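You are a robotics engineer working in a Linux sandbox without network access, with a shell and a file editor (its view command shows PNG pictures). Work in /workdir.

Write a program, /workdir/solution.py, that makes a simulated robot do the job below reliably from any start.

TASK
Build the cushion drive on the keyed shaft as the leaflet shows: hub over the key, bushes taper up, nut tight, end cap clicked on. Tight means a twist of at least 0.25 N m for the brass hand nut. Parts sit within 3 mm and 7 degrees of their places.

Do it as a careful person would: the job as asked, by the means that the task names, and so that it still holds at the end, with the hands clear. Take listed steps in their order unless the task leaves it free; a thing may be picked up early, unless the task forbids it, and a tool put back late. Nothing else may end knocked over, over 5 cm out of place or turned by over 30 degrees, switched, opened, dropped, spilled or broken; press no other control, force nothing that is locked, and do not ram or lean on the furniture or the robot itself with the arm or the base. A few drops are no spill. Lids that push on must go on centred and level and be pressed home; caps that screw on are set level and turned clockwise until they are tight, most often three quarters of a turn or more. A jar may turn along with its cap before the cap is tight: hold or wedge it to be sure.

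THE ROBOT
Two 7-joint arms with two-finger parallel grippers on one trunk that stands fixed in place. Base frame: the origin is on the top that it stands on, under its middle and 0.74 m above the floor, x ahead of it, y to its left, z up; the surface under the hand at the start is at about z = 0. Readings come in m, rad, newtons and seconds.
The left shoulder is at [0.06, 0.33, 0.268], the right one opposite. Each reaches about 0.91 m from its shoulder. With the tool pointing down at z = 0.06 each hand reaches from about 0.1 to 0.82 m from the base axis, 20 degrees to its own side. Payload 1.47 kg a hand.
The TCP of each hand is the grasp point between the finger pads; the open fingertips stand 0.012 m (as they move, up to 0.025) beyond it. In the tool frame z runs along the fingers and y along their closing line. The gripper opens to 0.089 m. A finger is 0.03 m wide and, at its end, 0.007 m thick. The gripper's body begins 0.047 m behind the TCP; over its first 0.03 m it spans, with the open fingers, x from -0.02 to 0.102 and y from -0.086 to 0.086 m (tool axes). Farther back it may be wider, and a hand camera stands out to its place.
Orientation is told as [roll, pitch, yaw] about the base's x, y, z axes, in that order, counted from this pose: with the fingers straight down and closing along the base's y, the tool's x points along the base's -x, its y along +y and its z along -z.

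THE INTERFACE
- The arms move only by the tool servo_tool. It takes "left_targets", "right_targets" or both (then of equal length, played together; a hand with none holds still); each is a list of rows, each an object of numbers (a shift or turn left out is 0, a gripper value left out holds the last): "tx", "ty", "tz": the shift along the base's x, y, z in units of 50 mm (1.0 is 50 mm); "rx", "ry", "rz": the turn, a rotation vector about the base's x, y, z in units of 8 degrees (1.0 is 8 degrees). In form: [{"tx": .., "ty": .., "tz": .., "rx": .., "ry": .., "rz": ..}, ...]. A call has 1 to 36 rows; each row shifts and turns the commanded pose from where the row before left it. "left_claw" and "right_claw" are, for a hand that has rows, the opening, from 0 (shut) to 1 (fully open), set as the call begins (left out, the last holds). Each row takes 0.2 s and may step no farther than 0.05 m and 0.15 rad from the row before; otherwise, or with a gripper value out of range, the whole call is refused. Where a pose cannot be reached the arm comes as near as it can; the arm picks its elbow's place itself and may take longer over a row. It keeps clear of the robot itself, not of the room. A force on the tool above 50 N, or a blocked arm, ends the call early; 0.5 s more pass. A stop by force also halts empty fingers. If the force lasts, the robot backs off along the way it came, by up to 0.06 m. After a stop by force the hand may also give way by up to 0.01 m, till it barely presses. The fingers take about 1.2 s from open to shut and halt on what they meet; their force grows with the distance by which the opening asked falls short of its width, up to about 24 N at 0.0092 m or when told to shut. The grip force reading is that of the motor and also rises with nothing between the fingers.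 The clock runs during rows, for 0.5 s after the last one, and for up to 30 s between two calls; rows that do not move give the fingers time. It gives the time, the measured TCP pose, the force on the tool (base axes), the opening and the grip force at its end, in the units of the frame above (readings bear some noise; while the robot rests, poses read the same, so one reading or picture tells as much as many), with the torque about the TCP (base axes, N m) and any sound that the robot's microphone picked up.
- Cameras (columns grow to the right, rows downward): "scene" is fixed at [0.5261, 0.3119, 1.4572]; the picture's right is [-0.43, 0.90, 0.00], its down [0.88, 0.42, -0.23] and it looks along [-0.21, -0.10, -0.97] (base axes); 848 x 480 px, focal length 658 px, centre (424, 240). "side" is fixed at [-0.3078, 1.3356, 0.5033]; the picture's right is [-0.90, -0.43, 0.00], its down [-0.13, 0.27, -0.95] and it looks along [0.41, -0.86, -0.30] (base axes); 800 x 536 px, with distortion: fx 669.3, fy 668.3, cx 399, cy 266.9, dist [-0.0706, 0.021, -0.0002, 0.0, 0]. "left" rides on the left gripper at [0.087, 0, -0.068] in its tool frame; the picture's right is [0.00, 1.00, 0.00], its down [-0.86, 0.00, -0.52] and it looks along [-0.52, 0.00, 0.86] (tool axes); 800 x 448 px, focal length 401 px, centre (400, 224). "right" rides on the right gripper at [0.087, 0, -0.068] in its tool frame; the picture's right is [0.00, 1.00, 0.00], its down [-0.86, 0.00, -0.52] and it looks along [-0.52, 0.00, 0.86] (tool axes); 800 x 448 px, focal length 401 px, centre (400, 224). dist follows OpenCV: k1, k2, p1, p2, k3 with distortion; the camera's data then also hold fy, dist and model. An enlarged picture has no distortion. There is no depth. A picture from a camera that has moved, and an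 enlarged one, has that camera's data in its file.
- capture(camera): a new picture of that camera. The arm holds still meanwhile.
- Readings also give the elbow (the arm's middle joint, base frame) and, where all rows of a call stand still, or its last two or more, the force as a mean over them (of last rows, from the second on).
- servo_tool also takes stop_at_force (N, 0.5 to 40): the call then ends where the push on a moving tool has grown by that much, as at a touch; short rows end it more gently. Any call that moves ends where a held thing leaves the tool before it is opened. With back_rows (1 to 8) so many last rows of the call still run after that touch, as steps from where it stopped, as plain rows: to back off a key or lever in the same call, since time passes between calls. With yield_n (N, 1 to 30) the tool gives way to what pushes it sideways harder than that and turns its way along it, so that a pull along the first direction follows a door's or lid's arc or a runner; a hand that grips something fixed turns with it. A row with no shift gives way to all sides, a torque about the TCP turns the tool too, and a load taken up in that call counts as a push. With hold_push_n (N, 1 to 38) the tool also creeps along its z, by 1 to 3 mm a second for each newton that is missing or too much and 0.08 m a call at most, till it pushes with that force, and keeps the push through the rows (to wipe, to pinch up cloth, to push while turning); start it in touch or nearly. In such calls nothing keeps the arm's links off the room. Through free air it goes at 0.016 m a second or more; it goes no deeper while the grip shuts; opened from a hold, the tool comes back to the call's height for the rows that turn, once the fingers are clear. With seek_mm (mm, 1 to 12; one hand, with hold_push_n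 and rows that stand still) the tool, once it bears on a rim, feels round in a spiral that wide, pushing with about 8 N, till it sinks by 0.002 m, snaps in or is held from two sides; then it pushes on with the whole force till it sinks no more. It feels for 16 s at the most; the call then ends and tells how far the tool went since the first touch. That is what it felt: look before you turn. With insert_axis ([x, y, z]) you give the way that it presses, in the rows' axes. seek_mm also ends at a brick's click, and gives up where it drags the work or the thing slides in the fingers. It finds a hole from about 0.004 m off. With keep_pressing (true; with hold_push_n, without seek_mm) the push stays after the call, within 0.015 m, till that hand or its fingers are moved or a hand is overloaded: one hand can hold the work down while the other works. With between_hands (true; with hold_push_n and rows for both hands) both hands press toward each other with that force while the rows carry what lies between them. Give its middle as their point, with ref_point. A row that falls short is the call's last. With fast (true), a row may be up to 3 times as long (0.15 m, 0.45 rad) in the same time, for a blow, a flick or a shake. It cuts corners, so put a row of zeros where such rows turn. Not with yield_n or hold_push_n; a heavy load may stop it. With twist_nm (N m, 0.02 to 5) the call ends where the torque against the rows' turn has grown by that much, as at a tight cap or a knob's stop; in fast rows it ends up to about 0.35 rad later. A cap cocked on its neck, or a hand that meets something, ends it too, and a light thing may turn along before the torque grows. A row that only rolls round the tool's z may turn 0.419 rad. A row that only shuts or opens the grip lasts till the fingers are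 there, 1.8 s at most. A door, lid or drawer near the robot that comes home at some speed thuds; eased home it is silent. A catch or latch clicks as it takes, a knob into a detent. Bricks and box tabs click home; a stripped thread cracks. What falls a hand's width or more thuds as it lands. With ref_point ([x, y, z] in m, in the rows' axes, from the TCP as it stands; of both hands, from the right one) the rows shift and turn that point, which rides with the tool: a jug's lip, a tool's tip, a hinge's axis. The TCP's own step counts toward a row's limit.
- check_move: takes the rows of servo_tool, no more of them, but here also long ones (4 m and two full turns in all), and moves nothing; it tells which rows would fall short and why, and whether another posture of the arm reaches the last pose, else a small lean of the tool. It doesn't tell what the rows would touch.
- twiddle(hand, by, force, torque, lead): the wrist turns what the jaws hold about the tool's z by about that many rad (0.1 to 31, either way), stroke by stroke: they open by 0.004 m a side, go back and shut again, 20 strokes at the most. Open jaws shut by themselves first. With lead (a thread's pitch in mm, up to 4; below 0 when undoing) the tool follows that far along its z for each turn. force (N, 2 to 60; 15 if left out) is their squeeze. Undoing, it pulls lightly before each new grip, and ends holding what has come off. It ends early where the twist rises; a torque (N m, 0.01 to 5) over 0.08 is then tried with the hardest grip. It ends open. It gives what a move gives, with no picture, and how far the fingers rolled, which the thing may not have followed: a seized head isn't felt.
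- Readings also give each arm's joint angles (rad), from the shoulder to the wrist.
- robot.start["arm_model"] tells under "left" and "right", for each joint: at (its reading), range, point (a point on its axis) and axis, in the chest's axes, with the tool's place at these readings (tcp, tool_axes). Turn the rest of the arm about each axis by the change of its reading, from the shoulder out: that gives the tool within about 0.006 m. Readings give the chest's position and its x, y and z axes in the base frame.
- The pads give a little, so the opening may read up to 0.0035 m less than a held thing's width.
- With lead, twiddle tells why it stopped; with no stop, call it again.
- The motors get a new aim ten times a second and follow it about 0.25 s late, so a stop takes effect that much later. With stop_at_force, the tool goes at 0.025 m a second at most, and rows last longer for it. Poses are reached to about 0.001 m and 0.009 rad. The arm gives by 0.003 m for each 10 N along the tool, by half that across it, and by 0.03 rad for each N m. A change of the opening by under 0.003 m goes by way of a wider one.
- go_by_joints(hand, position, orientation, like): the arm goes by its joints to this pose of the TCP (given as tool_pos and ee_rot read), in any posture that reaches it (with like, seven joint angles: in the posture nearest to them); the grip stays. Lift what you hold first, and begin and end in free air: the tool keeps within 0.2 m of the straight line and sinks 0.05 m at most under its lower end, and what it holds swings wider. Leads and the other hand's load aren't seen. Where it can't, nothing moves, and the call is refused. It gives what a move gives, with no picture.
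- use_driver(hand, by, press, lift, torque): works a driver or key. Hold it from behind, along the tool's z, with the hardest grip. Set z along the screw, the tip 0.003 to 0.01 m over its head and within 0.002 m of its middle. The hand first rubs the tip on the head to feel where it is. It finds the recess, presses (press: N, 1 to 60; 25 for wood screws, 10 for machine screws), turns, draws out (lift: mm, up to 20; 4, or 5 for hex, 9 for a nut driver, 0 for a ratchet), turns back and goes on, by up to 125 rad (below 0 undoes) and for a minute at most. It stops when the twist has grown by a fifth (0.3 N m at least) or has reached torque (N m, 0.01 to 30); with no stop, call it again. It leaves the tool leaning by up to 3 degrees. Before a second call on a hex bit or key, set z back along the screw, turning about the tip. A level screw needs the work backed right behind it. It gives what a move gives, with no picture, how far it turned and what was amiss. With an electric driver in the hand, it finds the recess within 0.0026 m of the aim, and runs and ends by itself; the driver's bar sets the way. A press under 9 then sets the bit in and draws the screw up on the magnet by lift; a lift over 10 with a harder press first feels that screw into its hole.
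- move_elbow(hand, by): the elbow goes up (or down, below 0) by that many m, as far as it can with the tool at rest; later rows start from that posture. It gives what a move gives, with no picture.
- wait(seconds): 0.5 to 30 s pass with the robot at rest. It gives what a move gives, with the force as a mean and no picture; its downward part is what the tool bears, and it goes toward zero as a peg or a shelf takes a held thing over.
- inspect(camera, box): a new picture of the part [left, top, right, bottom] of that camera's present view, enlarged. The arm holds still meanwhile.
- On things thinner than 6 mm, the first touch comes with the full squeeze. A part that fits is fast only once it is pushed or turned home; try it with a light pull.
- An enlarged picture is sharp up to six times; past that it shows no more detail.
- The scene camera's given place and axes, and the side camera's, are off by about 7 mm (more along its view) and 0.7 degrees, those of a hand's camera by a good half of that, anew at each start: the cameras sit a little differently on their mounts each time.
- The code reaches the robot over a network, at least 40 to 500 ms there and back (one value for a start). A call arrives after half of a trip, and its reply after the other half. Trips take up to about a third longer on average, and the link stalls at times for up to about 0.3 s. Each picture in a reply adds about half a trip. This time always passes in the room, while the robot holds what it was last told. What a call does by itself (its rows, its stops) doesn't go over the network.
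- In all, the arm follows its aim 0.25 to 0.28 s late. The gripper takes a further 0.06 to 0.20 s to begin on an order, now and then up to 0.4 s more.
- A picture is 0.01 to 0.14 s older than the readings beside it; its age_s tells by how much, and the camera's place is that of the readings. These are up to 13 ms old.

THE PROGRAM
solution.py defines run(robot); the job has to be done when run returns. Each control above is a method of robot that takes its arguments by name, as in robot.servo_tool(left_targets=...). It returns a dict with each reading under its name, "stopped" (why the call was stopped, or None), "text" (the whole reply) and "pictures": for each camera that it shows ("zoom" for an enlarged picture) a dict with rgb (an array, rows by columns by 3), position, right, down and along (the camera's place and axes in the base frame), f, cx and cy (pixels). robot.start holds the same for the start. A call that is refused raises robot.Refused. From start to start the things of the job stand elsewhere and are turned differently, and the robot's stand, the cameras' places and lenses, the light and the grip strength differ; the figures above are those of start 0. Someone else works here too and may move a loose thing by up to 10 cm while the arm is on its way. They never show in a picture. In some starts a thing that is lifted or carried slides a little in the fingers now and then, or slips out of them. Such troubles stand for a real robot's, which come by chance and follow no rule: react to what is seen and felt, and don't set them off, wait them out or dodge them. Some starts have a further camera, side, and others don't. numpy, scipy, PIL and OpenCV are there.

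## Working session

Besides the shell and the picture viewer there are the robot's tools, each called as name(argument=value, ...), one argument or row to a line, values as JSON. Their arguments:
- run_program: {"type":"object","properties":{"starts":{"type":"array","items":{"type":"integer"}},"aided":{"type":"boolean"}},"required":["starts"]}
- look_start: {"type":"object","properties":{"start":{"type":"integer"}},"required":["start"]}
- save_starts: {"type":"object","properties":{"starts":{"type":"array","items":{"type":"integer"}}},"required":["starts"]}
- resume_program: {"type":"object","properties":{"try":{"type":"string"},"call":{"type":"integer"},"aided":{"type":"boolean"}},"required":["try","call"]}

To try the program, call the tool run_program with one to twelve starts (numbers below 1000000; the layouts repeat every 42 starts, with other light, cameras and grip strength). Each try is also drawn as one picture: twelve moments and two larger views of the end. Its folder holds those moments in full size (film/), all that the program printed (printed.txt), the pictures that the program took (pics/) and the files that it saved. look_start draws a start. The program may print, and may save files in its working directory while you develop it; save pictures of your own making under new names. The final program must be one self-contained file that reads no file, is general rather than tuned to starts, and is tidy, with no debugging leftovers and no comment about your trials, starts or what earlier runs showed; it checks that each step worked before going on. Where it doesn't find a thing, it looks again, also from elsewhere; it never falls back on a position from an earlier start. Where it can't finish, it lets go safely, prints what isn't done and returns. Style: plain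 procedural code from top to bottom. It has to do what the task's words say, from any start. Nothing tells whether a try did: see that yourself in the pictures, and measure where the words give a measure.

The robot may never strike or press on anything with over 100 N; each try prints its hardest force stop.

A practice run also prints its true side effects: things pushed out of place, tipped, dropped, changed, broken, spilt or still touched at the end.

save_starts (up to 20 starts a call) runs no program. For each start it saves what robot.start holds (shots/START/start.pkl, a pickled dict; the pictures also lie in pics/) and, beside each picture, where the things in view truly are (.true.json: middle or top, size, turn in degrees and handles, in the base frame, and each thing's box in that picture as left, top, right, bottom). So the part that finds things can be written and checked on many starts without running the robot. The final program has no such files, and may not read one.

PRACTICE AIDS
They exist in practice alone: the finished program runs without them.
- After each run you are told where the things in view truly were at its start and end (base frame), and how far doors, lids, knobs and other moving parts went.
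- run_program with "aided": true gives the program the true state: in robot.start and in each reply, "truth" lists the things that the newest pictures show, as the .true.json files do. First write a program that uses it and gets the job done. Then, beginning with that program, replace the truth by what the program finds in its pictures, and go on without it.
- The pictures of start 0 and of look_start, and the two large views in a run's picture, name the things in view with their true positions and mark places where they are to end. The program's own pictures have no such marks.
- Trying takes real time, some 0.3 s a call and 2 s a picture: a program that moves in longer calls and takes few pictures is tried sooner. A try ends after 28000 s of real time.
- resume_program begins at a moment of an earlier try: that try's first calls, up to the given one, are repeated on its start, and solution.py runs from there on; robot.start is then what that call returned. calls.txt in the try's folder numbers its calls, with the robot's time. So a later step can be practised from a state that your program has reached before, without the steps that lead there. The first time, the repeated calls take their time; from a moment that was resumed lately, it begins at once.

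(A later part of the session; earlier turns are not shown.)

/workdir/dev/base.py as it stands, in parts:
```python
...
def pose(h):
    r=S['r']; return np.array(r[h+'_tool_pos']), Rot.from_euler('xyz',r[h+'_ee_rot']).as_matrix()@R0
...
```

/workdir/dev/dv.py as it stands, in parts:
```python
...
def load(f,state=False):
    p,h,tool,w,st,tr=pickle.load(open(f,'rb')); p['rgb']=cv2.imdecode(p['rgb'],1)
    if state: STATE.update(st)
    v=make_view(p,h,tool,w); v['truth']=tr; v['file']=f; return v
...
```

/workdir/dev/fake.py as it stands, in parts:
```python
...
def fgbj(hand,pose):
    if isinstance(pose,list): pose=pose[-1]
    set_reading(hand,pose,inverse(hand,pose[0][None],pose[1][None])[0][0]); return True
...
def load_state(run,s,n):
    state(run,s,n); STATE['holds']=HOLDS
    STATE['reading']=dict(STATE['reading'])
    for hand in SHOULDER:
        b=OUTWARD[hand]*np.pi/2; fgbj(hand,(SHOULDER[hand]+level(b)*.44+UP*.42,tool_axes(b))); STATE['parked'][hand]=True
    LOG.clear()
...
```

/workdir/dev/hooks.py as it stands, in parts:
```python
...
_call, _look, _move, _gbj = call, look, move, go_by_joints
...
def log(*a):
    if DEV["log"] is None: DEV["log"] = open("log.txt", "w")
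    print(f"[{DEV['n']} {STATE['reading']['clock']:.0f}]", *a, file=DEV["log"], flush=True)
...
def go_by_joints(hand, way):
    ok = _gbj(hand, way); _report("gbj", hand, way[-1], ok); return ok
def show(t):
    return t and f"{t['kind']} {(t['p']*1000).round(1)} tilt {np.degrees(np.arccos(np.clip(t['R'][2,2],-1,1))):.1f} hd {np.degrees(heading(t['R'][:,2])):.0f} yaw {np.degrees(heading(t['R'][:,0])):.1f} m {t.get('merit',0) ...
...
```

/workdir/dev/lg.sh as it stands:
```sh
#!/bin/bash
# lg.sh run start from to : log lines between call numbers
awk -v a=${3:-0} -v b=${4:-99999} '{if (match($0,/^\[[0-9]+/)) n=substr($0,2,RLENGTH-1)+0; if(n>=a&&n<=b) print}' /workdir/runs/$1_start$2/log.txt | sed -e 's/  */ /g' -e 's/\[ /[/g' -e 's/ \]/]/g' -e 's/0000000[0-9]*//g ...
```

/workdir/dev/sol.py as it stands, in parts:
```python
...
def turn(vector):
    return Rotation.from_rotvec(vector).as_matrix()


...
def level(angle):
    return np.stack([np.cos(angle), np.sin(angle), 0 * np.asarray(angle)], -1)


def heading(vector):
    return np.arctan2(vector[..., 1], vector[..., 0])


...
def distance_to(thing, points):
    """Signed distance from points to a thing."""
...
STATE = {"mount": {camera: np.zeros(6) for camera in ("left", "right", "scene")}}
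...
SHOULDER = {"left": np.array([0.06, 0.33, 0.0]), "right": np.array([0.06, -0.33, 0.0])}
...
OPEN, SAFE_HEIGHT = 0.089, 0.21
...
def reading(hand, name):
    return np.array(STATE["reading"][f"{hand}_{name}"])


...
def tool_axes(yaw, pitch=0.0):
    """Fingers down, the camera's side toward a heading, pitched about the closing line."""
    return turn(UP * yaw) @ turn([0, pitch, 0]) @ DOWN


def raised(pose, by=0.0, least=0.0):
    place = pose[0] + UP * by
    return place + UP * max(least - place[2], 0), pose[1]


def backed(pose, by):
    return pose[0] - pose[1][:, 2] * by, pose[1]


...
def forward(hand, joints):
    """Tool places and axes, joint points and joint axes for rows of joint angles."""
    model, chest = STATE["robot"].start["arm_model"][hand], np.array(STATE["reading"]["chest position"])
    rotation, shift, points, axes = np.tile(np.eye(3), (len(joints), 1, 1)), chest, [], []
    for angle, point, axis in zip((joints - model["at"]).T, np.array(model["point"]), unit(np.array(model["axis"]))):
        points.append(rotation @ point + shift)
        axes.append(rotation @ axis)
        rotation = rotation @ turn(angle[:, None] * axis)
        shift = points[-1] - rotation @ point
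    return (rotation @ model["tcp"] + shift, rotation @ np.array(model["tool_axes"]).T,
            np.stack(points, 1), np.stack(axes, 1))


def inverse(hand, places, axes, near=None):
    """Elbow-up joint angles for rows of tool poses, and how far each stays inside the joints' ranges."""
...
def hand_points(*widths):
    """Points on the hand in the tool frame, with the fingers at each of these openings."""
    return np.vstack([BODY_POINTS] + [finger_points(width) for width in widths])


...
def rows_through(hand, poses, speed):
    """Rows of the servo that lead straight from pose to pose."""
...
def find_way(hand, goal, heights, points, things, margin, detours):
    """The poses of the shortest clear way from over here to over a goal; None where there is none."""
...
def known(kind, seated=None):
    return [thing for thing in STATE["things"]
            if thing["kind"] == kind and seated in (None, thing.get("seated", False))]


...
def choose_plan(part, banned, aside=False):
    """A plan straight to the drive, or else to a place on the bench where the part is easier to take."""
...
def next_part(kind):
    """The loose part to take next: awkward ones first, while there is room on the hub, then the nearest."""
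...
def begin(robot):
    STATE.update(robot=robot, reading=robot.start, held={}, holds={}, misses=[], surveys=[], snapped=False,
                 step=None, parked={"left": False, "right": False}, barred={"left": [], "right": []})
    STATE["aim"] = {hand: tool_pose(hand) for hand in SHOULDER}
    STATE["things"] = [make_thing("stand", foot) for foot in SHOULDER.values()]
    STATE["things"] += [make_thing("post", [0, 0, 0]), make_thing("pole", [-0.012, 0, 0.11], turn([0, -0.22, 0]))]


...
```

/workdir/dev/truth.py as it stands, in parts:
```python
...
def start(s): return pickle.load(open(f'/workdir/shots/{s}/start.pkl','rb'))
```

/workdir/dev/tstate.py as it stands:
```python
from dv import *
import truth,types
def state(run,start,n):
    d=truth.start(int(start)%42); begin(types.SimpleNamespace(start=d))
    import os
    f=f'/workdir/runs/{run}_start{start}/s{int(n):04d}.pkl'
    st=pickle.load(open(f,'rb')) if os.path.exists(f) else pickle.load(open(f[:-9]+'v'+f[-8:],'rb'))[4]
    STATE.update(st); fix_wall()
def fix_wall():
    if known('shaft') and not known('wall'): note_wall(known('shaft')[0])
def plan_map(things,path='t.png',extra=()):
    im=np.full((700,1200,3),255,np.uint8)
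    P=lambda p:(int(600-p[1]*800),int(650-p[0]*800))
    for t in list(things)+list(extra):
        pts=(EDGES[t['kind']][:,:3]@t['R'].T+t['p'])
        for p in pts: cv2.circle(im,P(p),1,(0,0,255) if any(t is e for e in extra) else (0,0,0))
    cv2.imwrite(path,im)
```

View /workdir/dev/t.png

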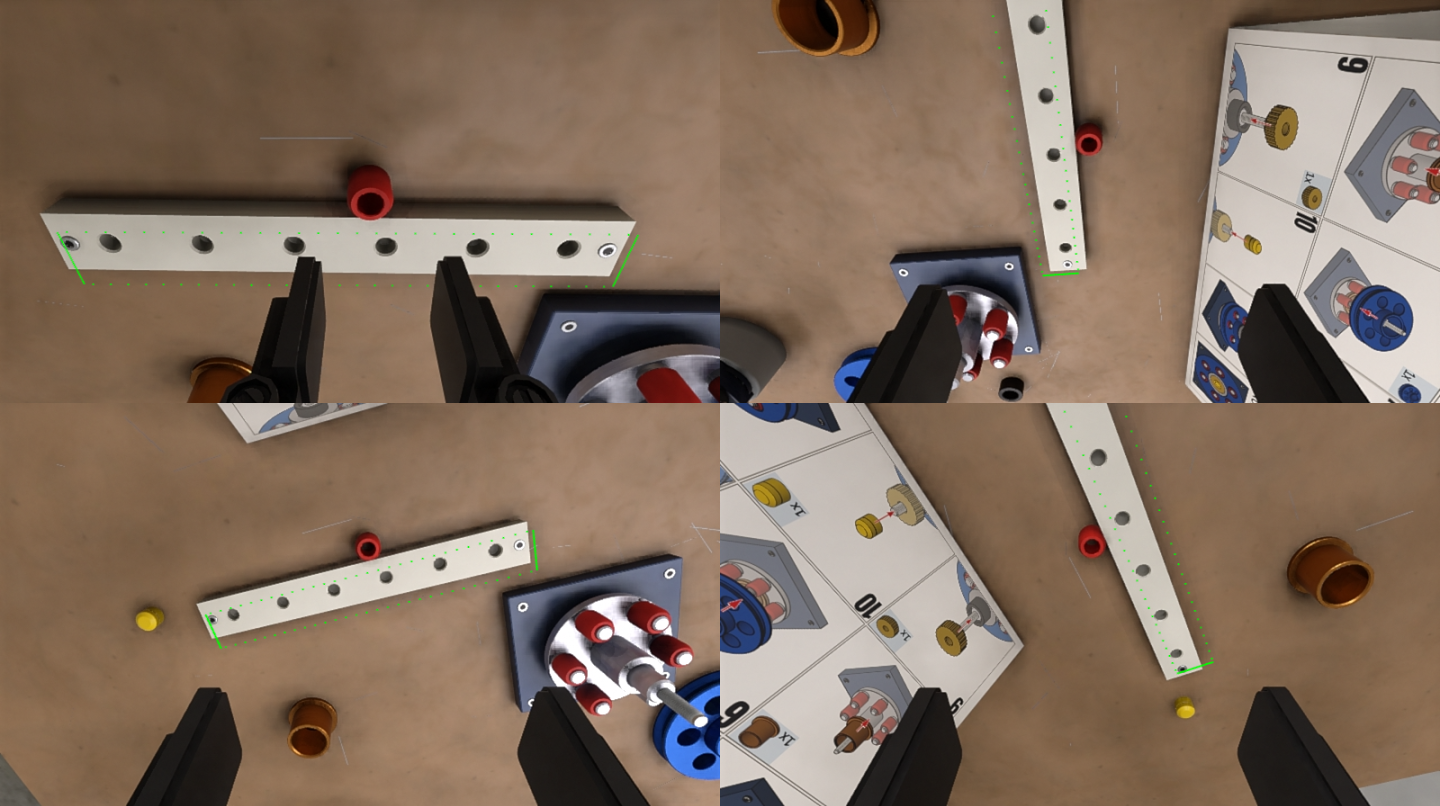

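```bash
cd /workdir/dev; cat > t2.py <<'E'
from fake import *
load_state('034','178',132)
w=known('wall')[0]; print(show(w))
def rep(pose):
    j,room=inverse('left',pose[0][None],pose[1][None]); P=forward('left',j)[2][0]
    print(j.round(2),room); 
    for i,p in enumerate(P): print(i,p.round(3),distance_to(w,p).round(3))
p=np.array([-0.0325,0.1624,0.2384])
rep((p,tool_axes(heading(np.array([-0.0322,0.152,0])-SHOULDER['left']),np.radians(-10))))
p=np.array([0.1066,0.1912,0.3468])
rep((p,tool_axes(heading(p-SHOULDER['left']))))
print(STATE['robot'].start['arm_model']['left'])
print(STATE['robot'].start['left_elbow'],forward('left',np.array([STATE['robot'].start['left_joint angles']]))[2])
E
python3 t2.py; W=200 ./lg.sh 034 178 0 70 | grep -v look | cut -c1-150 | head -70
```

```text
wall [ 318.3 -174.7   -0. ] tilt 0.0 hd 0 yaw 45.3 m 0.00
[[ 2.08 -1.31 -0.    2.89 -0.01  1.39  0.03]] [0.2681]
0 [0.06  0.33  0.268] 0.283
1 [0.06  0.33  0.268] 0.283
2 [0.198 0.577 0.344] 0.01
3 [0.192 0.565 0.394] 0.023
4 [0.024 0.266 0.468] 0.354
5 [0.024 0.266 0.468] 0.354
6 [-0.021  0.185  0.386] 0.442
[[ 1.25 -1.14 -0.    2.47 -0.    1.81 -0.  ]] [0.6846]
0 [0.06  0.33  0.268] 0.283
1 [0.06  0.33  0.268] 0.283
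2 [-0.025  0.582  0.39 ] 0.163
3 [-0.018  0.562  0.438] 0.173
4 [0.082 0.263 0.594] 0.314
5 [0.082 0.263 0.594] 0.314
6 [0.107 0.191 0.497] 0.349
{'at': [0.70459, 0.10559, 0.18151, 1.67918, -0.01937, 1.35856, -2.25235], 'range': [[-3.05433, 3.05433], [-2.02458, 2.05949], [-3.05433, 3.05433], [-0.05236, 3.15905], [-3.05433, 3.05433], [-1.65806, 3.10669], [-3.05433, 3.05433]], 'point': [[0.06, 0.33, 0.0], [0.06, 0.33, 0.0], [0.0835, 0.31, 0.2914], [0.1165, 0.2695, 0.286], [0.3389, -0.0022, 0.2896], [0.3389, -0.0022, 0.2896], [0.3868, -0.0612, 0.1926]], 'axis': [[0.0, 0.0, -1.0], [0.6477, 0.7619, 0.0], [-0.0802, 0.0682, -0.9944], [0.7739, 0.6331, -0.019], [-0.6159, 0.7592, 0.2106], [0.7766, 0.63, 0.0], [0.0, 0.0001, 1.0]], 'slides': [False, False, False, False, False, False, False], 'tcp': [0.3868, -0.0612, 0.0428], 'tool_axes': [[-1.0, 0.0, 0.0], [0.0, 1.0, -0.0001], [0.0, -0.0001, -1.0]]}
[0.1156, 0.2716, 0.5526] [[[ 0.0598  0.33    0.268 ]
  [ 0.0598  0.33    0.268 ]
  [ 0.0832  0.3101  0.5594]
  [ 0.1161  0.2696  0.554 ]
  [ 0.3383 -0.0023  0.5579]
  [ 0.3383 -0.0023  0.5579]
  [ 0.3862 -0.0615  0.461 ]]]
[6 6] <note_wall 0.0s> shaft [303.5 -165.5 -0.] tilt 0.0 hd -22 yaw 45.0 m 0.35
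[7 11] gbj left [0.3 0.33 0.42] ok err [-0.1 0. -0.1] [-2. -4. -2.] F [0.8 0.8 0.4] w 0.0886 
[8 14] gbj right [0.003 -0.651 0.298] ok err [-0.2 0.2 0.1] [-2. -7. -2.] F [-0.3 0. -0.1] w 0.0888 
[11 18] gbj right [0.313 -0.692 0.306] ok err [0.7 -0.3 -0.] [-0. 4. -0.] F [0.3 1. -0.8] w 0.0888 
[14 21] gbj right [0.314 -0.476 0.302] ok err [0.1 0.3 -0.3] [-4. -2. 0.] F [0.5 0. 0.2] w 0.0888 
[17 24] gbj right [0.501 -0.491 0.322] ok err [0.6 0.1 -0.2] [-1. 8. 2.] F [-0.1 0.5 0.1] w 0.0888 
[20 28] gbj right [0.501 -0.169 0.322] ok err [0.3 -1.6 0.5] [3. -1. -0.] F [-0.3 0.1 -0.4] w 0.0888 
[23 32] gbj right [0.27 -0.08 0.298] ok err [0.6 -0.2 0.3] [4. -1. -2.] F [0.4 0.1 0.4] w 0.0888 
[26 36] gbj right [0.082 -0.078 0.312] ok err [0.7 -0.1 0.6] [4. -5. -4.] F [1.4 -0.1 -0.7] w 0.0888 
[29 47] gbj right [0.06 -0.77 0.42] ok err [0.6 0.2 0.1] [5. 0. 0.] F [0.7 -0.2 0.1] w 0.0888 
[31 56] move left [0.017 0.572 0.33] ok err [0.1 -1.3 0.] [-6. -4. -2.] F [0.4 -0.2 -1.3] w 0.0886 
[32 57] move left [0.017 0.572 0.298] ok err [0.5 -0.3 -1.1] [-6. -3. -2.] F [0.8 -0.5 -0.6] w 0.0886 {'width': 0.089} 
[35 63] move left [0.182 0.401 0.302] ok err [1.2 -1.2 1.] [-1. 5. 2.] F [0.3 0.1 -0.1] w 0.0886 
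[38 72] move left [0.501 0.169 0.322] ok err [0.8 -1.5 1.3] [3. 7. -2.] F [0. -0.5 0.7] w 0.0886 
[41 76] gbj left [0.27 0.08 0.298] ok err [-0.3 0.4 0.1] [-0. -0. 2.] F [0.2 -0.7 -0.7] w 0.0886 
[44 79] gbj left [0.082 0.078 0.312] ok err [-0.6 0.4 -0.2] [0. -4. 2.] F [-0.6 -0.4 0.8] w 0.0886 
[46 80] <note_wall 0.0s> shaft [318.3 -174.7 -0.] tilt 0.0 hd -145 yaw 45.3 m 1.29
[47 88] gbj left [0.302 -0.18 0.21] ok err [-0.1 -0.3 0.2] [4. 1. 2.] F [0. 0.4 -0.1] w 0.0886 
[50 92] gbj left [0.296 -0.13 0.213] ok err [-0. 0.8 -0.] [2. -4. 2.] F [0.6 -0.2 0.1] w 0.0886 
[53 97] gbj left [0.331 -0.165 0.21] ok err [0.4 -0. 0.1] [4. 0. 0.] F [0.6 0.2 1.6] w 0.0886 
[56 106] move left [0.3 0.33 0.42] ok err [-0.4 0.4 -0.7] [-5. -2. 2.] F [0. 0.3 0.9] w 0.0886 
[57 109] gbj right [0.324 -0.19 0.21] ok err [0.7 0.6 -0.1] [-1. 3. -2.] F [0.6 -0.5 -1.] w 0.0888 
[60 114] gbj right [0.276 -0.2 0.213] ok err [0.6 0.3 0.2] [-0. 0. -1.] F [-0.4 0.2 -0.2] w 0.0888 
[63 118] gbj right [0.307 -0.162 0.21] ok err [0.8 0.5 0.3] [3. -3. -2.] F [0.1 0.2 0.1] w 0.0888 
[65 119] <study_bench 46.9s> {'left': array([-0.0001, -0.0019, 0.001 , -0.0014, -0.0028, -0.0009]), 'right': array([0.0023, -0.0015, 0.0036, -0.0094, 
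 shaft [317.9 -176.9 -0.] tilt 0.0 hd -145 yaw -135.0 m 1.29
 wall [318.3 -174.7 -0.] tilt 0.0 hd 0 yaw 45.3 m 0.00
 rack [254.2 42.6 0.] tilt 0.0 hd 137 yaw 45.0 m 3.70
 leaflet [481.2 9.1 0.] tilt 30.0 hd 42 yaw 42.1 m 1.69
 pulley [254.8 -374.8 -0.] tilt 0.0 hd 138 yaw -1.4 m 0.78
 hub [140. 56. -0.] tilt 0.0 hd -59 yaw -81.5 m 0.62
 washer [587.9 -483.8 -0.] tilt 0.0 hd -120 yaw -0.0 m 0.79
 sleeve [-36.8 160. -0.] tilt 0.0 hd -93 yaw -0.0 m 0.56
 cap [236.7 -79.1 0.] tilt 0.0 hd -60 yaw 0.0 m 0.70
 nut [440. -429. 0.] tilt 0.0 hd 124 yaw -0.0 m 0.74
 spacer [465.9 -515.7 -0.] tilt 0.0 hd 111 yaw 0.0 m 0.67
 bush [599.2 -192.3 0.] tilt 0.0 hd 116 yaw -0.0 m 0.79
 bush [677.2 -277.3 0.] tilt 0.0 hd 177 yaw -0.0 m 0.78
 bush [615.5 -320.5 -0.] tilt 0.0 hd 161 yaw -0.0 m 0.78
 bush [508.1 -357.4 -0.] tilt 0.0 hd 5 yaw 0.0 m 0.77
 bush [459.7 -143.6 0.] tilt 0.0 hd 155 yaw 0.0 m 0.75
 bush [185.7 -150.3 -0.] tilt 0.0 hd -36 yaw -0.0 m 0.74
 pin [421.2 -281.7 0.] tilt 0.0 hd 124 yaw 0.0 m 0.64
 pin [476.9 -195.5 -0.] tilt 0.0 hd 127 yaw -0.0 m 0.56
 pin [531.1 -132.7 0.] tilt 0.0 hd 122 yaw 0.0 m 0.55
 pin [191.6 -87.7 -0.] tilt 0.0 hd -45 yaw -0.0 m 0.54
 pin [-77.4 53.8 -0.] tilt 0.0 hd 5 yaw -0.0 m 0.51
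 pin [5.9 92.2 0.] tilt 0.0 hd -157 yaw -0.0 m 0.49
[65 119] CHECKPOINT hub
[65 119] <choose_plan 0.8s> hub right cost 0.66 open 0.048 lean 0 pick [0.14 0.056 0.0564] to drive
[66 155] gbj right [0.14 0.056 0.21] ok err [1. 0.1 -0.2] [2. 2. 1.] F [0.2 0.4 0.1] w 0.0888 
[67 157] move right [0.14 0.056 0.126] ok err [0.3 -0.9 1.] [-2. -4. 3.] F [-0.5 0.5 -0.4] w 0.0481 {'width': 0.048} 
[69 158] <inspect_part 0.6s> True hub [139.6 56.3 -0.] tilt 0.0 hd -137 yaw -81.5 m 0.52 moved [-0.4 0.2 -0.] None
```

```bash
cd /workdir/dev; grep -n "left" ../runs/034_start178/log.txt | awk -F'[][ ]' '$2<137' | tail -5 | cut -c1-160; cat > t2.py <<'E'
from fake import *
load_state('034','178',132)
w=known('wall')[0]
fgbj('left',(np.array([.3,.33,.42]),tool_axes(0)))
part=sol.next_part('pin'); plan=sol.choose_plan(part,[]); print(plan['pick'])
pose=backed(plan['pick'],.07)
search='left',pose,np.arange(SAFE_HEIGHT,.4,.02),hand_points(plan['opening']),STATE['things'],.03
print(sol.find_way(*search,detours=False))
way=sol.find_way(*search,detours=True)
j=reading('left','joint angles')
for p in way[::3]:
    j=inverse('left',p[0][None],p[1][None],j)[0][0]; P=forward('left',j[None])[2][0]
    print(p[0].round(3),round(np.degrees(heading(p[1][:,0]))),j.round(2),P[3].round(3),distance_to(w,P[2:4]).round(3))
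print(len(rows_through('left',way,.2)))
E
python3 t2.py
```

```text
37:[53 97] gbj left [ 0.331 -0.165  0.21 ] ok err [ 0.4 -0.   0.1] [4. 0. 0.] F [0.6 0.2 1.6] w 0.0886  
38:[55 98] look left
39:[56 106] move left [0.3  0.33 0.42] ok err [-0.4  0.4 -0.7] [-5. -2.  2.] F [0.  0.3 0.9] w 0.0886  
46:[65 119] <study_bench 46.9s> {'left': array([-0.0001, -0.0019,  0.001 , -0.0014, -0.0028, -0.0009]), 'right': array([ 0.0023, -0.0015,  0.0036, -0.0094, -0.0
155:[132 279] <choose_plan 1.0s> pin left cost 1.31 open 0.026 lean 10 pick [-0.0777  0.0581  0.0447] to drive
(array([-0.0777,  0.0581,  0.0447]), array([[-0.061 ,  0.9981,  0.0108],
       [ 0.9829,  0.062 , -0.1733],
       [-0.1736,  0.    , -0.9848]]))
None
[0.3  0.33 0.42] 0 [ 0.   -0.73  0.    2.1   0.    1.77  0.  ] [-0.096  0.33   0.522] [0.42  0.392]
[0.281 0.298 0.415] -21 [ 0.14 -0.79  0.    2.15  0.    1.78 -0.22] [-0.111  0.353  0.511] [0.408 0.386]
[0.26  0.271 0.409] -42 [ 0.28 -0.86  0.    2.2   0.01  1.79 -0.45] [-0.121  0.381  0.499] [0.39  0.373]
[0.235 0.249 0.401] -63 [ 0.42 -0.92  0.01  2.25  0.01  1.79 -0.67] [-0.125  0.412  0.486] [0.366 0.355]
[0.21  0.232 0.393] -84 [ 0.56 -0.99  0.01  2.3   0.01  1.8  -0.89] [-0.124  0.445  0.473] [0.336 0.33 ]
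[0.184 0.22  0.384] -105 [ 0.7  -1.06  0.    2.35  0.01  1.8  -1.12] [-0.115  0.478  0.458] [0.302 0.3  ]
[0.159 0.213 0.374] -125 [ 0.85 -1.12  0.    2.4   0.01  1.81 -1.34] [-0.099  0.511  0.443] [0.264 0.266]
[0.135 0.209 0.364] -146 [ 1.   -1.19 -0.    2.45  0.01  1.81 -1.55] [-0.076  0.542  0.426] [0.224 0.228]
[0.113 0.209 0.352] -167 [ 1.15 -1.25 -0.01  2.5   0.01  1.82 -1.77] [-0.047  0.569  0.41 ] [0.182 0.188]
[0.092 0.211 0.34 ] 172 [ 1.3  -1.32 -0.01  2.55  0.    1.83 -1.99] [-0.011  0.591  0.392] [0.141 0.147]
[0.081 0.186 0.331] 156 [ 1.43 -1.27 -0.    2.58 -0.    1.74 -2.12] [0.024 0.592 0.405] [0.112 0.122]
[0.063 0.148 0.32 ] 144 [ 1.56 -1.16  0.01  2.59 -0.01  1.6  -2.22] [0.056 0.578 0.433] [0.094 0.109]
[0.035 0.115 0.305] 130 [ 1.69 -1.06  0.03  2.61 -0.02  1.47 -2.3 ] [0.086 0.558 0.458] [0.081 0.103]
[-0.002  0.09   0.287] 117 [ 1.83 -0.95  0.04  2.63 -0.03  1.34 -2.39] [0.11  0.532 0.481] [0.077 0.104]
[-0.046  0.074  0.266] 103 [ 1.96 -0.84  0.06  2.64 -0.05  1.2  -2.47] [0.127 0.501 0.502] [0.08  0.114]
45
```

```bash
cd /workdir/dev; cat build.sh; cat p_none.py; tail -15 hooks.py; cat > t2b.py <<'E'
exec(open('t2.py').read().split('j=reading')[0])
print([(p[0].round(4).tolist(),Rotation.from_matrix(p[1]).as_rotvec().round(4).tolist()) for p in way],file=open('way.txt','w'))
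E
python3 t2b.py >/dev/null; cat > p_elb.py <<E
WAY=$(cat way.txt)
def run(robot):
    begin(robot)
    n=level(np.radians(45.3)); wall=np.array([.3183,-.1747,0])@n+.46
    def rep(tag):
        e=reading('left','elbow'); log(tag,reading('left','tool_pos'),reading('left','joint angles'),e,round(wall-e@n,3)); return wall-e@n
    STATE['parked']['left']=True
    go_by_joints('left',[(np.array([.3,.33,.42]),tool_axes(0))]); rep('park')
    go_by_joints('right',[(np.array([.06,-.77,.42]),tool_axes(-np.pi/2))])
    way=[(np.array(p),turn(r)) for p,r in WAY]
    for i in range(0,len(way),3):
        _move('left',way[i:i+3])
        if rep(i)<.06: break
    for k in range(i,0,-3):
        _move('left',way[k-3:k][::-1]); rep(k)
    go_by_joints('left',[(np.array([.3,.33,.42]),tool_axes(0))]); rep('park')
    go_by_joints('left',[way[27]]); rep('via')
    go_by_joints('left',[way[-1]]); rep('end')
    for k in range(len(way),0,-3):
        _move('left',way[max(k-3,0):k][::-1])
        if rep(k)<.06: break
E
./build.sh /workdir/dev/p_elb.py
```

```text
#!/bin/bash
cd /workdir; cat dev/src/*.py > dev/sol.py
if [ "$1" = final ]; then cp dev/sol.py solution.py; elif [ -n "$1" ]; then cat dev/sol.py dev/hooks.py $1 > solution.py; fi

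    begin(robot); STATE.update(st); DEV["n"] = n + 1
spy("sightings_on_things", lambda r, a, pre: [show(t) + str(t.get("seated")) for t in r])
spy("measure_height", lambda r, a, pre: f"{a[1]['kind']} {r * 1000:.1f}")
spy("measure_bushes", lambda r, a, pre: f"yaw {np.degrees(heading(seats_for('pulley')[0]['R'][:, 0])):.1f} m {[round(b['merit'], 2) for b in known('bush')]}")
spy("tighten_nut", lambda r, a, pre: r)
_transfer = transfer
def transfer(part, *a, **k):
    checkpoint(part["kind"]); return _transfer(part, *a, **k)
_run = run
def run(robot):
    _run(robot); print("snapped", STATE["snapped"], round(STATE["reading"]["clock"]), "s, real", round(_tm.time() - DEV["t0"]))
spy("note_wall", lambda r, a, pre: show(a[0]))
spy("try_twist", lambda r, a, pre: f"{r} M {reading(a[0], 'moment')}")
spy("draw_out", lambda r, a, pre: "NOTE " + show(a[0]))
spy("centre_on_key", lambda r, a, pre: f"yaw {np.degrees(wrap(heading(pre[1]['R'][:, 0]) - heading(r['R'][:, 0]), np.pi / 3)):.1f} -> {np.degrees(wrap(heading(a[1]['R'][:, 0]) - heading(r['R'][:, 0]), np.pi / 3)):.1f} M {reading(a[0], 'moment')}")
```

run_program(
  starts=[178],
)

```text
start 178: the program ran to its end; ended at 73 s after 49 calls; force stops 0; side effects: none; picture: runs/035_start178/film.png
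truly, at the start (base frame, m): small steel hub middle [0.14, 0.056, 0.023], turned 8.0 degrees; red rubber bush middle [0.599, -0.192, 0.011], turned 109.0 degrees; drive pin middle [0.421, -0.282, 0.018], turned 93.0 degrees; red rubber bush middle [0.186, -0.15, 0.011], turned -1.0 degrees; drive pin middle [0.006, 0.092, 0.018], turned -7.0 degrees; red rubber bush middle [0.677, -0.277, 0.011], turned -155.0 degrees; drive pin middle [0.477, -0.195, 0.018], turned 88.0 degrees; red rubber bush middle [0.46, -0.144, 0.011], turned 90.0 degrees; drive pin middle [0.192, -0.088, 0.018], turned 158.0 degrees; red rubber bush middle [0.508, -0.357, 0.011], turned -13.0 degrees; drive pin middle [0.531, -0.133, 0.018], turned -136.0 degrees; red rubber bush middle [0.615, -0.32, 0.011], turned -61.0 degrees; bronze bearing sleeve middle [-0.037, 0.16, 0.019], turned 164.0 degrees; blue pulley middle [0.255, -0.374, 0.016], turned -151.0 degrees; thick steel washer middle [0.588, -0.484, 0.004], turned 122.0 degrees; black spacer middle [0.466, -0.515, 0.008], turned -151.0 degrees
truly, at the end (base frame, m): small steel hub middle [0.14, 0.056, 0.023], turned 8.0 degrees; red rubber bush middle [0.599, -0.192, 0.011], turned 109.0 degrees; drive pin middle [0.421, -0.282, 0.018], turned 93.0 degrees; red rubber bush middle [0.186, -0.15, 0.011], turned -1.0 degrees; drive pin middle [0.006, 0.092, 0.018], turned -7.0 degrees; red rubber bush middle [0.677, -0.277, 0.011], turned -155.0 degrees; drive pin middle [0.477, -0.195, 0.018], turned 88.0 degrees; red rubber bush middle [0.46, -0.144, 0.011], turned 90.0 degrees; drive pin middle [0.192, -0.088, 0.018], turned 158.0 degrees; red rubber bush middle [0.508, -0.357, 0.011], turned -13.0 degrees; drive pin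 middle [0.531, -0.133, 0.018], turned -136.0 degrees; red rubber bush middle [0.615, -0.32, 0.011], turned -61.0 degrees; bronze bearing sleeve middle [-0.037, 0.16, 0.019], turned 164.0 degrees; blue pulley middle [0.255, -0.374, 0.016], turned -151.0 degrees; thick steel washer middle [0.588, -0.484, 0.004], turned 122.0 degrees; black spacer middle [0.466, -0.515, 0.008], turned -151.0 degrees
```

```bash
cd /workdir; cat runs/035_start178/log.txt | cut -c1-220
```

```text
[1 4] gbj left [0.3  0.33 0.42] ok err [-0.5  0.  -0.4] [ 0.  0. -0.] F [ 0.6  0.1 -1.2] w 0.0886  
[1 4] park [0.2995 0.33   0.4196] [-0.003 -0.73   0.002  2.098  0.002  1.773 -0.002] [-0.097   0.3293  0.5211] 0.394
[2 7] gbj right [ 0.06 -0.77  0.42] ok err [-0.5  0.   0.2] [ 0. -5.  0.] F [-0.2 -0.1  0.1] w 0.0888  
[3 8] 0 [0.2882 0.3082 0.4178] [ 0.084 -0.768  0.007  2.122  0.003  1.784 -0.15 ] [-0.1043  0.3451  0.5175] 0.388
[4 10] 3 [0.2682 0.2796 0.4121] [ 0.218 -0.833  0.01   2.173  0.005  1.785 -0.38 ] [-0.1156  0.3682  0.5071] 0.379
[5 11] 6 [0.2444 0.2557 0.405 ] [ 0.36  -0.901  0.012  2.225  0.007  1.791 -0.606] [-0.1243  0.3983  0.4879] 0.364
[6 12] 9 [0.2201 0.2371 0.3957] [ 0.503 -0.963  0.007  2.279  0.01   1.794 -0.827] [-0.1225  0.4294  0.479 ] 0.341
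[7 14] 12 [0.1941 0.2249 0.3873] [ 0.651 -1.033  0.005  2.33   0.007  1.803 -1.047] [-0.1159  0.4654  0.4615] 0.31
[8 15] 15 [0.1672 0.2147 0.3782] [ 0.806 -1.098  0.002  2.377  0.01   1.81  -1.262] [-0.0995  0.5011  0.4476] 0.274
[9 17] 18 [0.1437 0.2097 0.3678] [ 0.963 -1.161 -0.002  2.428  0.002  1.815 -1.477] [-0.0772  0.5335  0.4327] 0.235
[10 18] 21 [0.1217 0.2084 0.3568] [ 1.121 -1.223 -0.012  2.477 -0.003  1.82  -1.686] [-0.0483  0.5637  0.4163] 0.193
[11 19] 24 [0.0987 0.2103 0.345 ] [ 1.283 -1.295 -0.017  2.529 -0.005  1.826 -1.892] [-0.0152  0.5835  0.3954] 0.156
[12 21] 27 [0.0836 0.199  0.334 ] [ 1.426 -1.3   -0.014  2.569 -0.012  1.785 -2.065] [0.0219 0.5961 0.3945] 0.121
[13 22] 30 [0.0704 0.1597 0.3252] [ 1.525 -1.189  0.007  2.58  -0.012  1.653 -2.176] [0.0468 0.5801 0.4244] 0.114
[14 23] 33 [0.0452 0.1258 0.3109] [ 1.628 -1.089  0.037  2.601 -0.007  1.518 -2.29 ] [0.0713 0.5652 0.4467] 0.108
[15 25] 36 [0.0111 0.0973 0.2928] [ 1.728 -0.988  0.077  2.623  0.002  1.381 -2.395] [0.0888 0.5435 0.4707] 0.111
[16 26] 39 [-0.0308  0.0778  0.2717] [ 1.831 -0.878  0.115  2.639  0.016  1.244 -2.503] [0.1028 0.5154 0.4928] 0.121
[17 27] 42 [-0.0785  0.0712  0.251 ] [ 1.932 -0.784  0.168  2.653  0.026  1.117 -2.601] [0.1119 0.4886 0.514 ] 0.134
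[18 29] 42 [-0.0029  0.0905  0.2885] [ 1.763 -0.956  0.087  2.625  0.007  1.339 -2.426] [0.0977 0.5354 0.4807] 0.11
[19 30] 39 [0.0344 0.1155 0.3047] [ 1.663 -1.063  0.044  2.615 -0.002  1.468 -2.32 ] [0.0787 0.5578 0.4556] 0.108
[20 32] 36 [0.0638 0.1488 0.3203] [ 1.564 -1.169  0.012  2.595 -0.014  1.606 -2.213] [0.0577 0.5785 0.4333] 0.108
[21 33] 33 [0.0805 0.185  0.3315] [ 1.464 -1.267 -0.01   2.574 -0.016  1.737 -2.094] [0.0319 0.5916 0.4029] 0.117
[22 35] 30 [0.0925 0.2109 0.3394] [ 1.346 -1.321 -0.021  2.552 -0.012  1.824 -1.951] [0.0017 0.5941 0.3933] 0.136
[23 36] 27 [0.1136 0.2088 0.3526] [ 1.187 -1.248 -0.019  2.494 -0.007  1.822 -1.744] [-0.0368  0.5706  0.4101] 0.18
[24 37] 24 [0.137  0.2087 0.3642] [ 1.016 -1.182 -0.01   2.445  0.     1.813 -1.545] [-0.0733  0.5437  0.4282] 0.225
[25 39] 21 [0.1589 0.2128 0.3748] [ 0.86  -1.126 -0.002  2.398  0.007  1.81  -1.33 ] [-0.0958  0.5132  0.4414] 0.262
[26 40] 18 [0.1835 0.2193 0.3853] [ 0.707 -1.052  0.005  2.342  0.012  1.808 -1.108] [-0.1122  0.4778  0.4608] 0.299
[27 41] 15 [0.2109 0.2326 0.3942] [ 0.557 -0.99   0.003  2.293  0.009  1.798 -0.895] [-0.1227  0.4442  0.4766] 0.33
[28 43] 12 [0.2358 0.2496 0.402 ] [ 0.414 -0.927  0.005  2.246  0.007  1.792 -0.677] [-0.1261  0.4137  0.4865] 0.354
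[29 44] 9 [0.2597 0.2711 0.4085] [ 0.271 -0.859  0.003  2.196  0.009  1.785 -0.452] [-0.1211  0.3791  0.4987] 0.375
[30 45] 6 [0.2811 0.2983 0.415 ] [ 0.134 -0.796  0.003  2.147  0.005  1.78  -0.225] [-0.1099  0.3552  0.5113] 0.385
[31 47] 3 [0.3002 0.3304 0.4197] [ 0.003 -0.728 -0.003  2.096 -0.002  1.773  0.   ] [-0.0964  0.3295  0.5233] 0.393
[32 48] gbj left [0.3  0.33 0.42] ok err [ 0.1  0.1 -0.4] [ 1. -0. -4.] F [ 1.2 -0.6  0.6] w 0.0886  
[32 48] park [0.3001 0.3301 0.4196] [ 0.003 -0.728 -0.002  2.096 -0.002  1.773  0.   ] [-0.0964  0.3295  0.5233] 0.393
[33 51] gbj left [0.092 0.211 0.34 ] ok err [-0.4  0.4  0.2] [ 1. -3.  2.] F [-0.5 -0.3  1.1] w 0.0886  
[33 51] via [0.092  0.2117 0.3405] [ 1.286 -1.321  0.     2.548  0.01   1.827 -1.997] [-0.0162  0.5911  0.3938] 0.151
[34 53] gbj left [-0.078  0.07   0.25 ] ok err [-0.4  0.   0.2] [ 7. -5.  4.] F [ 0.2 -0.2 -0.1] w 0.0886  
[34 53] end [-0.0788  0.0702  0.2502] [ 2.114 -0.761  0.017  2.648 -0.099  1.122 -2.482] [0.1457 0.4747 0.5171] 0.12
[35 54] 45 [-0.0439  0.0747  0.2666] [ 2.042 -0.857 -0.009  2.651 -0.106  1.203 -2.426] [0.1435 0.4966 0.4995] 0.106
[36 55] 42 [-0.0005  0.0904  0.2867] [ 1.934 -0.962 -0.033  2.635 -0.105  1.337 -2.318] [0.1381 0.5241 0.4778] 0.09
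[37 57] 39 [0.036  0.1161 0.3059] [ 1.827 -1.073 -0.045  2.615 -0.105  1.477 -2.206] [0.1215 0.5528 0.4531] 0.081
[38 58] 36 [0.0637 0.1495 0.3197] [ 1.723 -1.185 -0.058  2.601 -0.098  1.611 -2.093] [0.1022 0.5774 0.428 ] 0.077
[39 59] 33 [0.0808 0.1859 0.3312] [ 1.616 -1.285 -0.061  2.578 -0.084  1.744 -1.976] [0.0741 0.5973 0.399 ] 0.083
[40 61] 30 [0.0929 0.2112 0.3409] [ 1.494 -1.328 -0.061  2.546 -0.068  1.829 -1.831] [0.0439 0.601  0.3917] 0.102
[41 62] 27 [0.1135 0.2099 0.3522] [ 1.335 -1.269 -0.058  2.501 -0.065  1.826 -1.63 ] [0.0011 0.5889 0.4061] 0.14
[42 63] 24 [0.1364 0.2098 0.3635] [ 1.187 -1.199 -0.063  2.449 -0.066  1.819 -1.414] [-0.0316  0.568   0.4262] 0.178
[43 65] 21 [0.1593 0.2118 0.3738] [ 1.028 -1.126 -0.054  2.398 -0.059  1.81  -1.201] [-0.0632  0.5389  0.4437] 0.221
[44 66] 18 [0.185  0.22   0.3838] [ 0.876 -1.059 -0.058  2.347 -0.059  1.806 -0.995] [-0.0818  0.509   0.458 ] 0.255
[45 67] 15 [0.2105 0.2318 0.3921] [ 0.724 -0.995 -0.056  2.299 -0.058  1.798 -0.778] [-0.1004  0.4773  0.4723] 0.291
[46 69] 12 [0.2348 0.2493 0.4007] [ 0.576 -0.93  -0.059  2.248 -0.058  1.796 -0.565] [-0.1097  0.4433  0.4842] 0.322
[47 70] 9 [0.2616 0.2714 0.4079] [ 0.435 -0.853 -0.066  2.192 -0.061  1.789 -0.353] [-0.1077  0.4105  0.5027] 0.344
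[48 72] 6 [0.2818 0.2977 0.4147] [ 0.321 -0.794 -0.086  2.142 -0.066  1.787 -0.12 ] [-0.1022  0.389   0.5115] 0.355
[49 73] 3 [0.3002 0.3294 0.4196] [ 0.188 -0.726 -0.094  2.089 -0.07   1.785  0.101] [-0.0964  0.3652  0.5199] 0.368
```

```bash
cd /workdir/dev; cat mkres.py; cat p_res.py; cat > p_elb.py <<'E'
def resume(robot):
    n=level(np.radians(45.3)); wall=np.array([.3183,-.1747,0])@n+.46
    def rep(tag):
        e=reading('left','elbow'); log(tag,reading('left','tool_pos'),reading('left','ee_rot'),reading('left','joint angles'),e,round(wall-e@n,3)); return wall-e@n
    rep('start')
    part=next_part('pin'); plan=choose_plan(part,[])
    pose=backed(plan['pick'],.07)
    search='left',pose,np.arange(SAFE_HEIGHT,.4,.02),hand_points(plan['opening']),STATE['things'],.03
    way=find_way(*search,detours=True)
    log(len(way))
    j=reading('left','joint angles')
    for p in way[::3]:
        j=inverse('left',p[0][None],p[1][None],j)[0][0]; P=forward('left',j[None])[2][0]
        log(p[0].round(3),round(np.degrees(heading(p[1][:,0]))),j.round(2),P[3].round(3))
    for i in range(0,len(way),3):
        _move('left',way[i:i+3])
        if rep(i)<.06: break
E
```

```text
#!/usr/bin/env python3
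"""mkres.py prog.py RUN:START:N ... : dev solution whose run() can restore any of these checkpoints (picked by clock)"""
import sys,pickle,zlib,base64,subprocess,re
blobs={}
for a in sys.argv[2:]:
    run,start,n=a.split(':'); d=f'/workdir/runs/{run}_start{start}'
    import glob,os
    f=f'{d}/s{int(n):04d}.pkl'
    if os.path.exists(f): st=pickle.load(open(f,'rb'))
    else: st=pickle.load(open(f'{d}/v{int(n):04d}.pkl','rb'))[4]
    st['arm_model']=pickle.load(open(f'/workdir/shots/{int(start)%42}/start.pkl','rb'))['arm_model']
    t=[float(l.split()[1]) for l in open(d+'/calls.txt') if l.split()[0]==n][0]
    blobs[t]=(base64.b64encode(zlib.compress(pickle.dumps(st))).decode(),int(n))
src=open(sys.argv[1]).read()
open('/tmp/res.py','w').write(f"\n\nBLOBS = {blobs!r}\ndef resume(robot):\n    t = robot.start.get('clock') or list(BLOBS)[0]\n    restore(robot, *BLOBS[min(BLOBS, key=lambda c: abs(c - t))])\n"+src)
subprocess.run(['/workdir/dev/build.sh','/tmp/res.py'])
STOP_AFTER = {"hub": "hub", "bush": "bush", "spacer": "spacer", "pin": "pin"}
def run(robot):
    resume(robot)
    kind = STATE["step"]
    try:
        fit_all(kind); print("done", kind)
    except RuntimeError as e:
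        print("FAILED", e)
    let_go()
```

```bash
cd /workdir/dev; sed -i 's/^def resume(robot):/def run(robot):\n    resume(robot); park("right")/' p_elb.py; python3 mkres.py p_elb.py 034:178:132; tail -22 ../solution.py | head -8 | cut -c1-150
```

```text
BLOBS = {279.4: ('eJzNWXkgVOv/Hs2QulrJlUq3Fe2leys58ypyQvGlW7k30jBHZ5gZc81MaOPWlaWpuJ0W0eqL0m3RRjEObSjVCJFsla10kdKi0vec2Wpqmszvr9/5g/Oc533feZ7P8p7XCKft
def resume(robot):
    t = robot.start.get('clock') or list(BLOBS)[0]
    restore(robot, *BLOBS[min(BLOBS, key=lambda c: abs(c - t))])
def run(robot):
    resume(robot); park("right")
    n=level(np.radians(45.3)); wall=np.array([.3183,-.1747,0])@n+.46
    def rep(tag):
```

resume_program(
  try="034_start178",
  call=132,
)

```text
start 178: the program ran to its end; ended at 294 s after 11 calls; force stops 0; side effects: none; picture: runs/036_start178/film.png
truly, at the start (base frame, m): small steel hub middle [0.14, 0.056, 0.023], turned 8.0 degrees; red rubber bush middle [0.599, -0.192, 0.011], turned 109.0 degrees; drive pin middle [0.421, -0.282, 0.018], turned 93.0 degrees; red rubber bush middle [0.186, -0.15, 0.011], turned -1.0 degrees; drive pin middle [0.006, 0.092, 0.018], turned -7.0 degrees; red rubber bush middle [0.677, -0.277, 0.011], turned -155.0 degrees; drive pin middle [0.477, -0.195, 0.018], turned 88.0 degrees; red rubber bush middle [0.46, -0.144, 0.011], turned 90.0 degrees; drive pin middle [0.192, -0.088, 0.018], turned 158.0 degrees; red rubber bush middle [0.508, -0.357, 0.011], turned -13.0 degrees; drive pin middle [0.531, -0.133, 0.018], turned -136.0 degrees; red rubber bush middle [0.615, -0.32, 0.011], turned -61.0 degrees; bronze bearing sleeve middle [-0.037, 0.16, 0.019], turned 164.0 degrees; blue pulley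 middle [0.255, -0.374, 0.016], turned -151.0 degrees; thick steel washer middle [0.588, -0.484, 0.004], turned 122.0 degrees; black spacer middle [0.466, -0.515, 0.008], turned -151.0 degrees
truly, at the end (base frame, m): small steel hub middle [0.318, -0.177, 0.051], turned -46.0 degrees; red rubber bush middle [0.599, -0.192, 0.011], turned 109.0 degrees; drive pin middle [0.33, -0.136, 0.046], turned 116.0 degrees; red rubber bush middle [0.186, -0.15, 0.011], turned -1.0 degrees; drive pin middle [0.006, 0.092, 0.018], turned -7.0 degrees; red rubber bush middle [0.677, -0.277, 0.011], turned -155.0 degrees; drive pin middle [0.477, -0.195, 0.018], turned 88.0 degrees; red rubber bush middle [0.46, -0.144, 0.011], turned 90.0 degrees; drive pin middle [0.359, -0.167, 0.046], turned 127.0 degrees; red rubber bush middle [0.508, -0.357, 0.011], turned -13.0 degrees; drive pin middle [0.531, -0.133, 0.018], turned -136.0 degrees; red rubber bush middle [0.615, -0.32, 0.011], turned -61.0 degrees; bronze bearing sleeve middle [-0.037, 0.16, 0.019], turned 164.0 degrees; blue pulley middle [0.255, -0.374, 0.016], turned -151.0 degrees; thick steel washer middle [0.588, -0.484, 0.004], turned 122.0 degrees; black spacer middle [0.466, -0.515, 0.008], turned -151.0 degrees
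```

```bash
cd /workdir; cat runs/036_start178/log.txt | cut -c1-220
```

```text
[134 271] move right [ 0.33  -0.136  0.21 ] ok err [-0.7  1.4 -1.6] [-1.  2. 18.] F [-0.1  0.2  0.3] w 0.0319  
[135 275] gbj right [ 0.06 -0.77  0.42] ok err [-1.9  0.1  0.1] [ 0. -2.  0.] F [0.2 0.  0.6] w 0.0319  
[136 276] move right [ 0.06 -0.77  0.42] ok err [ 2.1  0.2 -0.3] [-0. -2. -2.] F [-0.2 -1.   0.1] w 0.0888 {'width': 0.089} 
[136 276] start [0.3004 0.3303 0.419 ] [0.   0.   3.14] [ 0.737 -0.824 -0.361  2.082 -0.272  1.84   0.41 ] [-0.0621  0.4654  0.5017] 0.273
[136 276] <choose_plan 1.8s> pin left cost 1.31 open 0.026 lean 10 pick [-0.0777  0.0581  0.0447] to drive
[136 276] 41
[136 276] [0.3   0.33  0.419] 0 [ 0.74 -0.82 -0.36  2.08 -0.27  1.84  0.41] [-0.062  0.466  0.503]
[136 276] [0.28 0.29 0.41] -25 [ 0.92 -0.9  -0.35  2.15 -0.27  1.84  0.18] [-0.046  0.5    0.488]
[136 276] [0.254 0.256 0.401] -50 [ 1.11 -0.98 -0.33  2.21 -0.27  1.84 -0.04] [-0.02   0.531  0.472]
[136 276] [0.223 0.229 0.391] -75 [ 1.3  -1.06 -0.32  2.27 -0.27  1.85 -0.26] [0.015 0.557 0.455]
[136 276] [0.19  0.209 0.38 ] -100 [ 1.5  -1.14 -0.3   2.34 -0.27  1.85 -0.47] [0.057 0.575 0.437]
[136 276] [0.157 0.197 0.367] -125 [ 1.69 -1.21 -0.28  2.4  -0.28  1.86 -0.68] [0.106 0.583 0.418]
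[136 276] [0.124 0.192 0.354] -149 [ 1.89 -1.29 -0.26  2.46 -0.28  1.86 -0.89] [0.157 0.579 0.399]
[136 276] [0.092 0.192 0.34 ] -174 [ 2.09 -1.36 -0.24  2.52 -0.28  1.86 -1.1 ] [0.207 0.563 0.38 ]
[136 276] [0.064 0.197 0.325] 163 [ 2.29 -1.43 -0.22  2.59 -0.28  1.87 -1.3 ] [0.254 0.536 0.361]
[136 276] [0.042 0.161 0.313] 150 [ 2.36 -1.31 -0.26  2.61 -0.33  1.73 -1.45] [0.261 0.511 0.391]
[136 276] [0.016 0.13  0.296] 138 [ 2.41 -1.2  -0.29  2.64 -0.37  1.59 -1.62] [0.26  0.489 0.421]
[136 276] [-0.011  0.104  0.274] 125 [ 2.45 -1.08 -0.32  2.67 -0.4   1.43 -1.79] [0.252 0.466 0.45 ]
[136 276] [-0.04   0.085  0.249] 111 [ 2.49 -0.96 -0.35  2.7  -0.42  1.28 -1.97] [0.239 0.443 0.477]
[136 276] [-0.069  0.073  0.22 ] 98 [ 2.53 -0.83 -0.37  2.73 -0.43  1.12 -2.14] [0.222 0.42  0.501]
[137 281] 0 [0.2867 0.303  0.4129] [0.007 0.007 2.845] [ 0.826 -0.871 -0.337  2.131 -0.26   1.834  0.236] [-0.0552  0.4855  0.4934] 0.253
[138 282] 3 [0.2629 0.2663 0.4029] [0.011 0.025 2.407] [ 0.986 -0.941 -0.312  2.197 -0.251  1.827 -0.007] [-0.0434  0.5151  0.4804] 0.224
[139 284] 6 [0.2336 0.2372 0.3934] [0.007 0.04  1.969] [ 1.148 -1.011 -0.291  2.26  -0.239  1.826 -0.253] [-0.0154  0.5425  0.4661] 0.185
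[140 286] 9 [0.2018 0.2151 0.3829] [-0.012  0.058  1.543] [ 1.312 -1.084 -0.267  2.323 -0.23   1.82  -0.485] [0.0129 0.5648 0.4495] 0.149
[141 288] 12 [0.1674 0.2009 0.3704] [-0.033  0.059  1.105] [ 1.487 -1.155 -0.246  2.388 -0.222  1.822 -0.721] [0.0532 0.5807 0.4347] 0.11
[142 290] 15 [0.1342 0.1935 0.3578] [-0.068  0.054  0.674] [ 1.66  -1.234 -0.223  2.454 -0.218  1.819 -0.955] [0.0926 0.5878 0.4095] 0.077
[143 294]     servo_tool stopped: stopped in row 6 (left hand): the arm was blocked (forearm on something outside) [('the left forearm leant on something, up to 95 N', '')]
[143 294] 18 [0.1075 0.1908 0.3467] [-0.089  0.024  0.293] [ 1.742 -1.274 -0.182  2.508 -0.19   1.805 -1.222] [0.1166 0.5899 0.4031] 0.058
```

```bash
cd /workdir/dev; cat ed.py; cat > t3.py <<'E'
from fake import *
load_state('034','178',132)
w=known('wall')[0]
def gaps(j):
    P,S=forward('left',np.array([j]))[2:]
    return [round(float(distance_to(w,P[0,3]+s*S[0,3])),3) for s in (-.08,0,.08)], round(float(distance_to(w,P[0,2])),3)
print('contact1',gaps([1.742,-1.274,-0.182,2.508,-0.19,1.805,-1.222]))
print('free1',gaps([1.66,-1.234,-0.223,2.454,-0.218,1.819,-0.955]))
for j in ([1.723,-1.185,-0.058,2.601,-0.098,1.611,-2.093],[1.616,-1.285,-0.061,2.578,-0.084,1.744,-1.976],[1.827,-1.073,-0.045,2.615,-0.105,1.477,-2.206]): print('free',gaps(j))
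p=np.array([-0.0325,0.1624,0.2384]); R=tool_axes(heading(np.array([-0.0322,0.152,0])-SHOULDER['left']),np.radians(-10))
for e in (0,1): print('contact2',gaps(inverse('left',p[None],(turn(e*np.array([.015,-.01,.058]))@R)[None])[0][0]))
for f in sorted(glob.glob('/workdir/runs/034_start178/v*.pkl')):
    _,h,tool,*_=pickle.load(open(f,'rb'))
    if h=='left':
        for hh in (0,.21):
            t=raised(tool,least=hh)
            g=gaps(inverse('left',t[0][None],t[1][None])[0][0])
            if min(g[0])<.1: print(f[-8:-4],t[0].round(3),g)
E
python3 t3.py
```

```text
import re
def sub(f, a, b, n=1):
    p='/workdir/dev/src/'+f; s=open(p).read(); assert s.count(a)==n, (f, a, s.count(a)); open(p,'w').write(s.replace(a,b))
def func(f, name, new):
    p='/workdir/dev/src/'+f; s=open(p).read()
    m=re.search(r'^def %s\(.*?(?=^\n\n\S|\Z)' % name, s, re.S|re.M); assert m, name
    rest=s[m.end():]
    open(p,'w').write(s[:m.start()]+(new.strip('\n')+'\n' if new else '')+(rest if new else rest.lstrip('\n')))
contact1 ([0.108, 0.06, 0.011], 0.053)
free1 ([0.129, 0.075, 0.021], 0.07)
free ([0.125, 0.077, 0.029], 0.063)
free ([0.137, 0.083, 0.028], 0.074)
free ([0.122, 0.08, 0.039], 0.06)
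contact2 ([0.044, 0.023, 0.002], 0.01)
contact2 ([0.045, 0.025, 0.005], 0.011)
0166 [0.006 0.092 0.21 ] ([0.171, 0.129, 0.087], 0.099)
0423 [-0.02   0.147  0.222] ([0.1, 0.071, 0.042], 0.046)
0423 [-0.02   0.147  0.222] ([0.1, 0.071, 0.042], 0.046)
```

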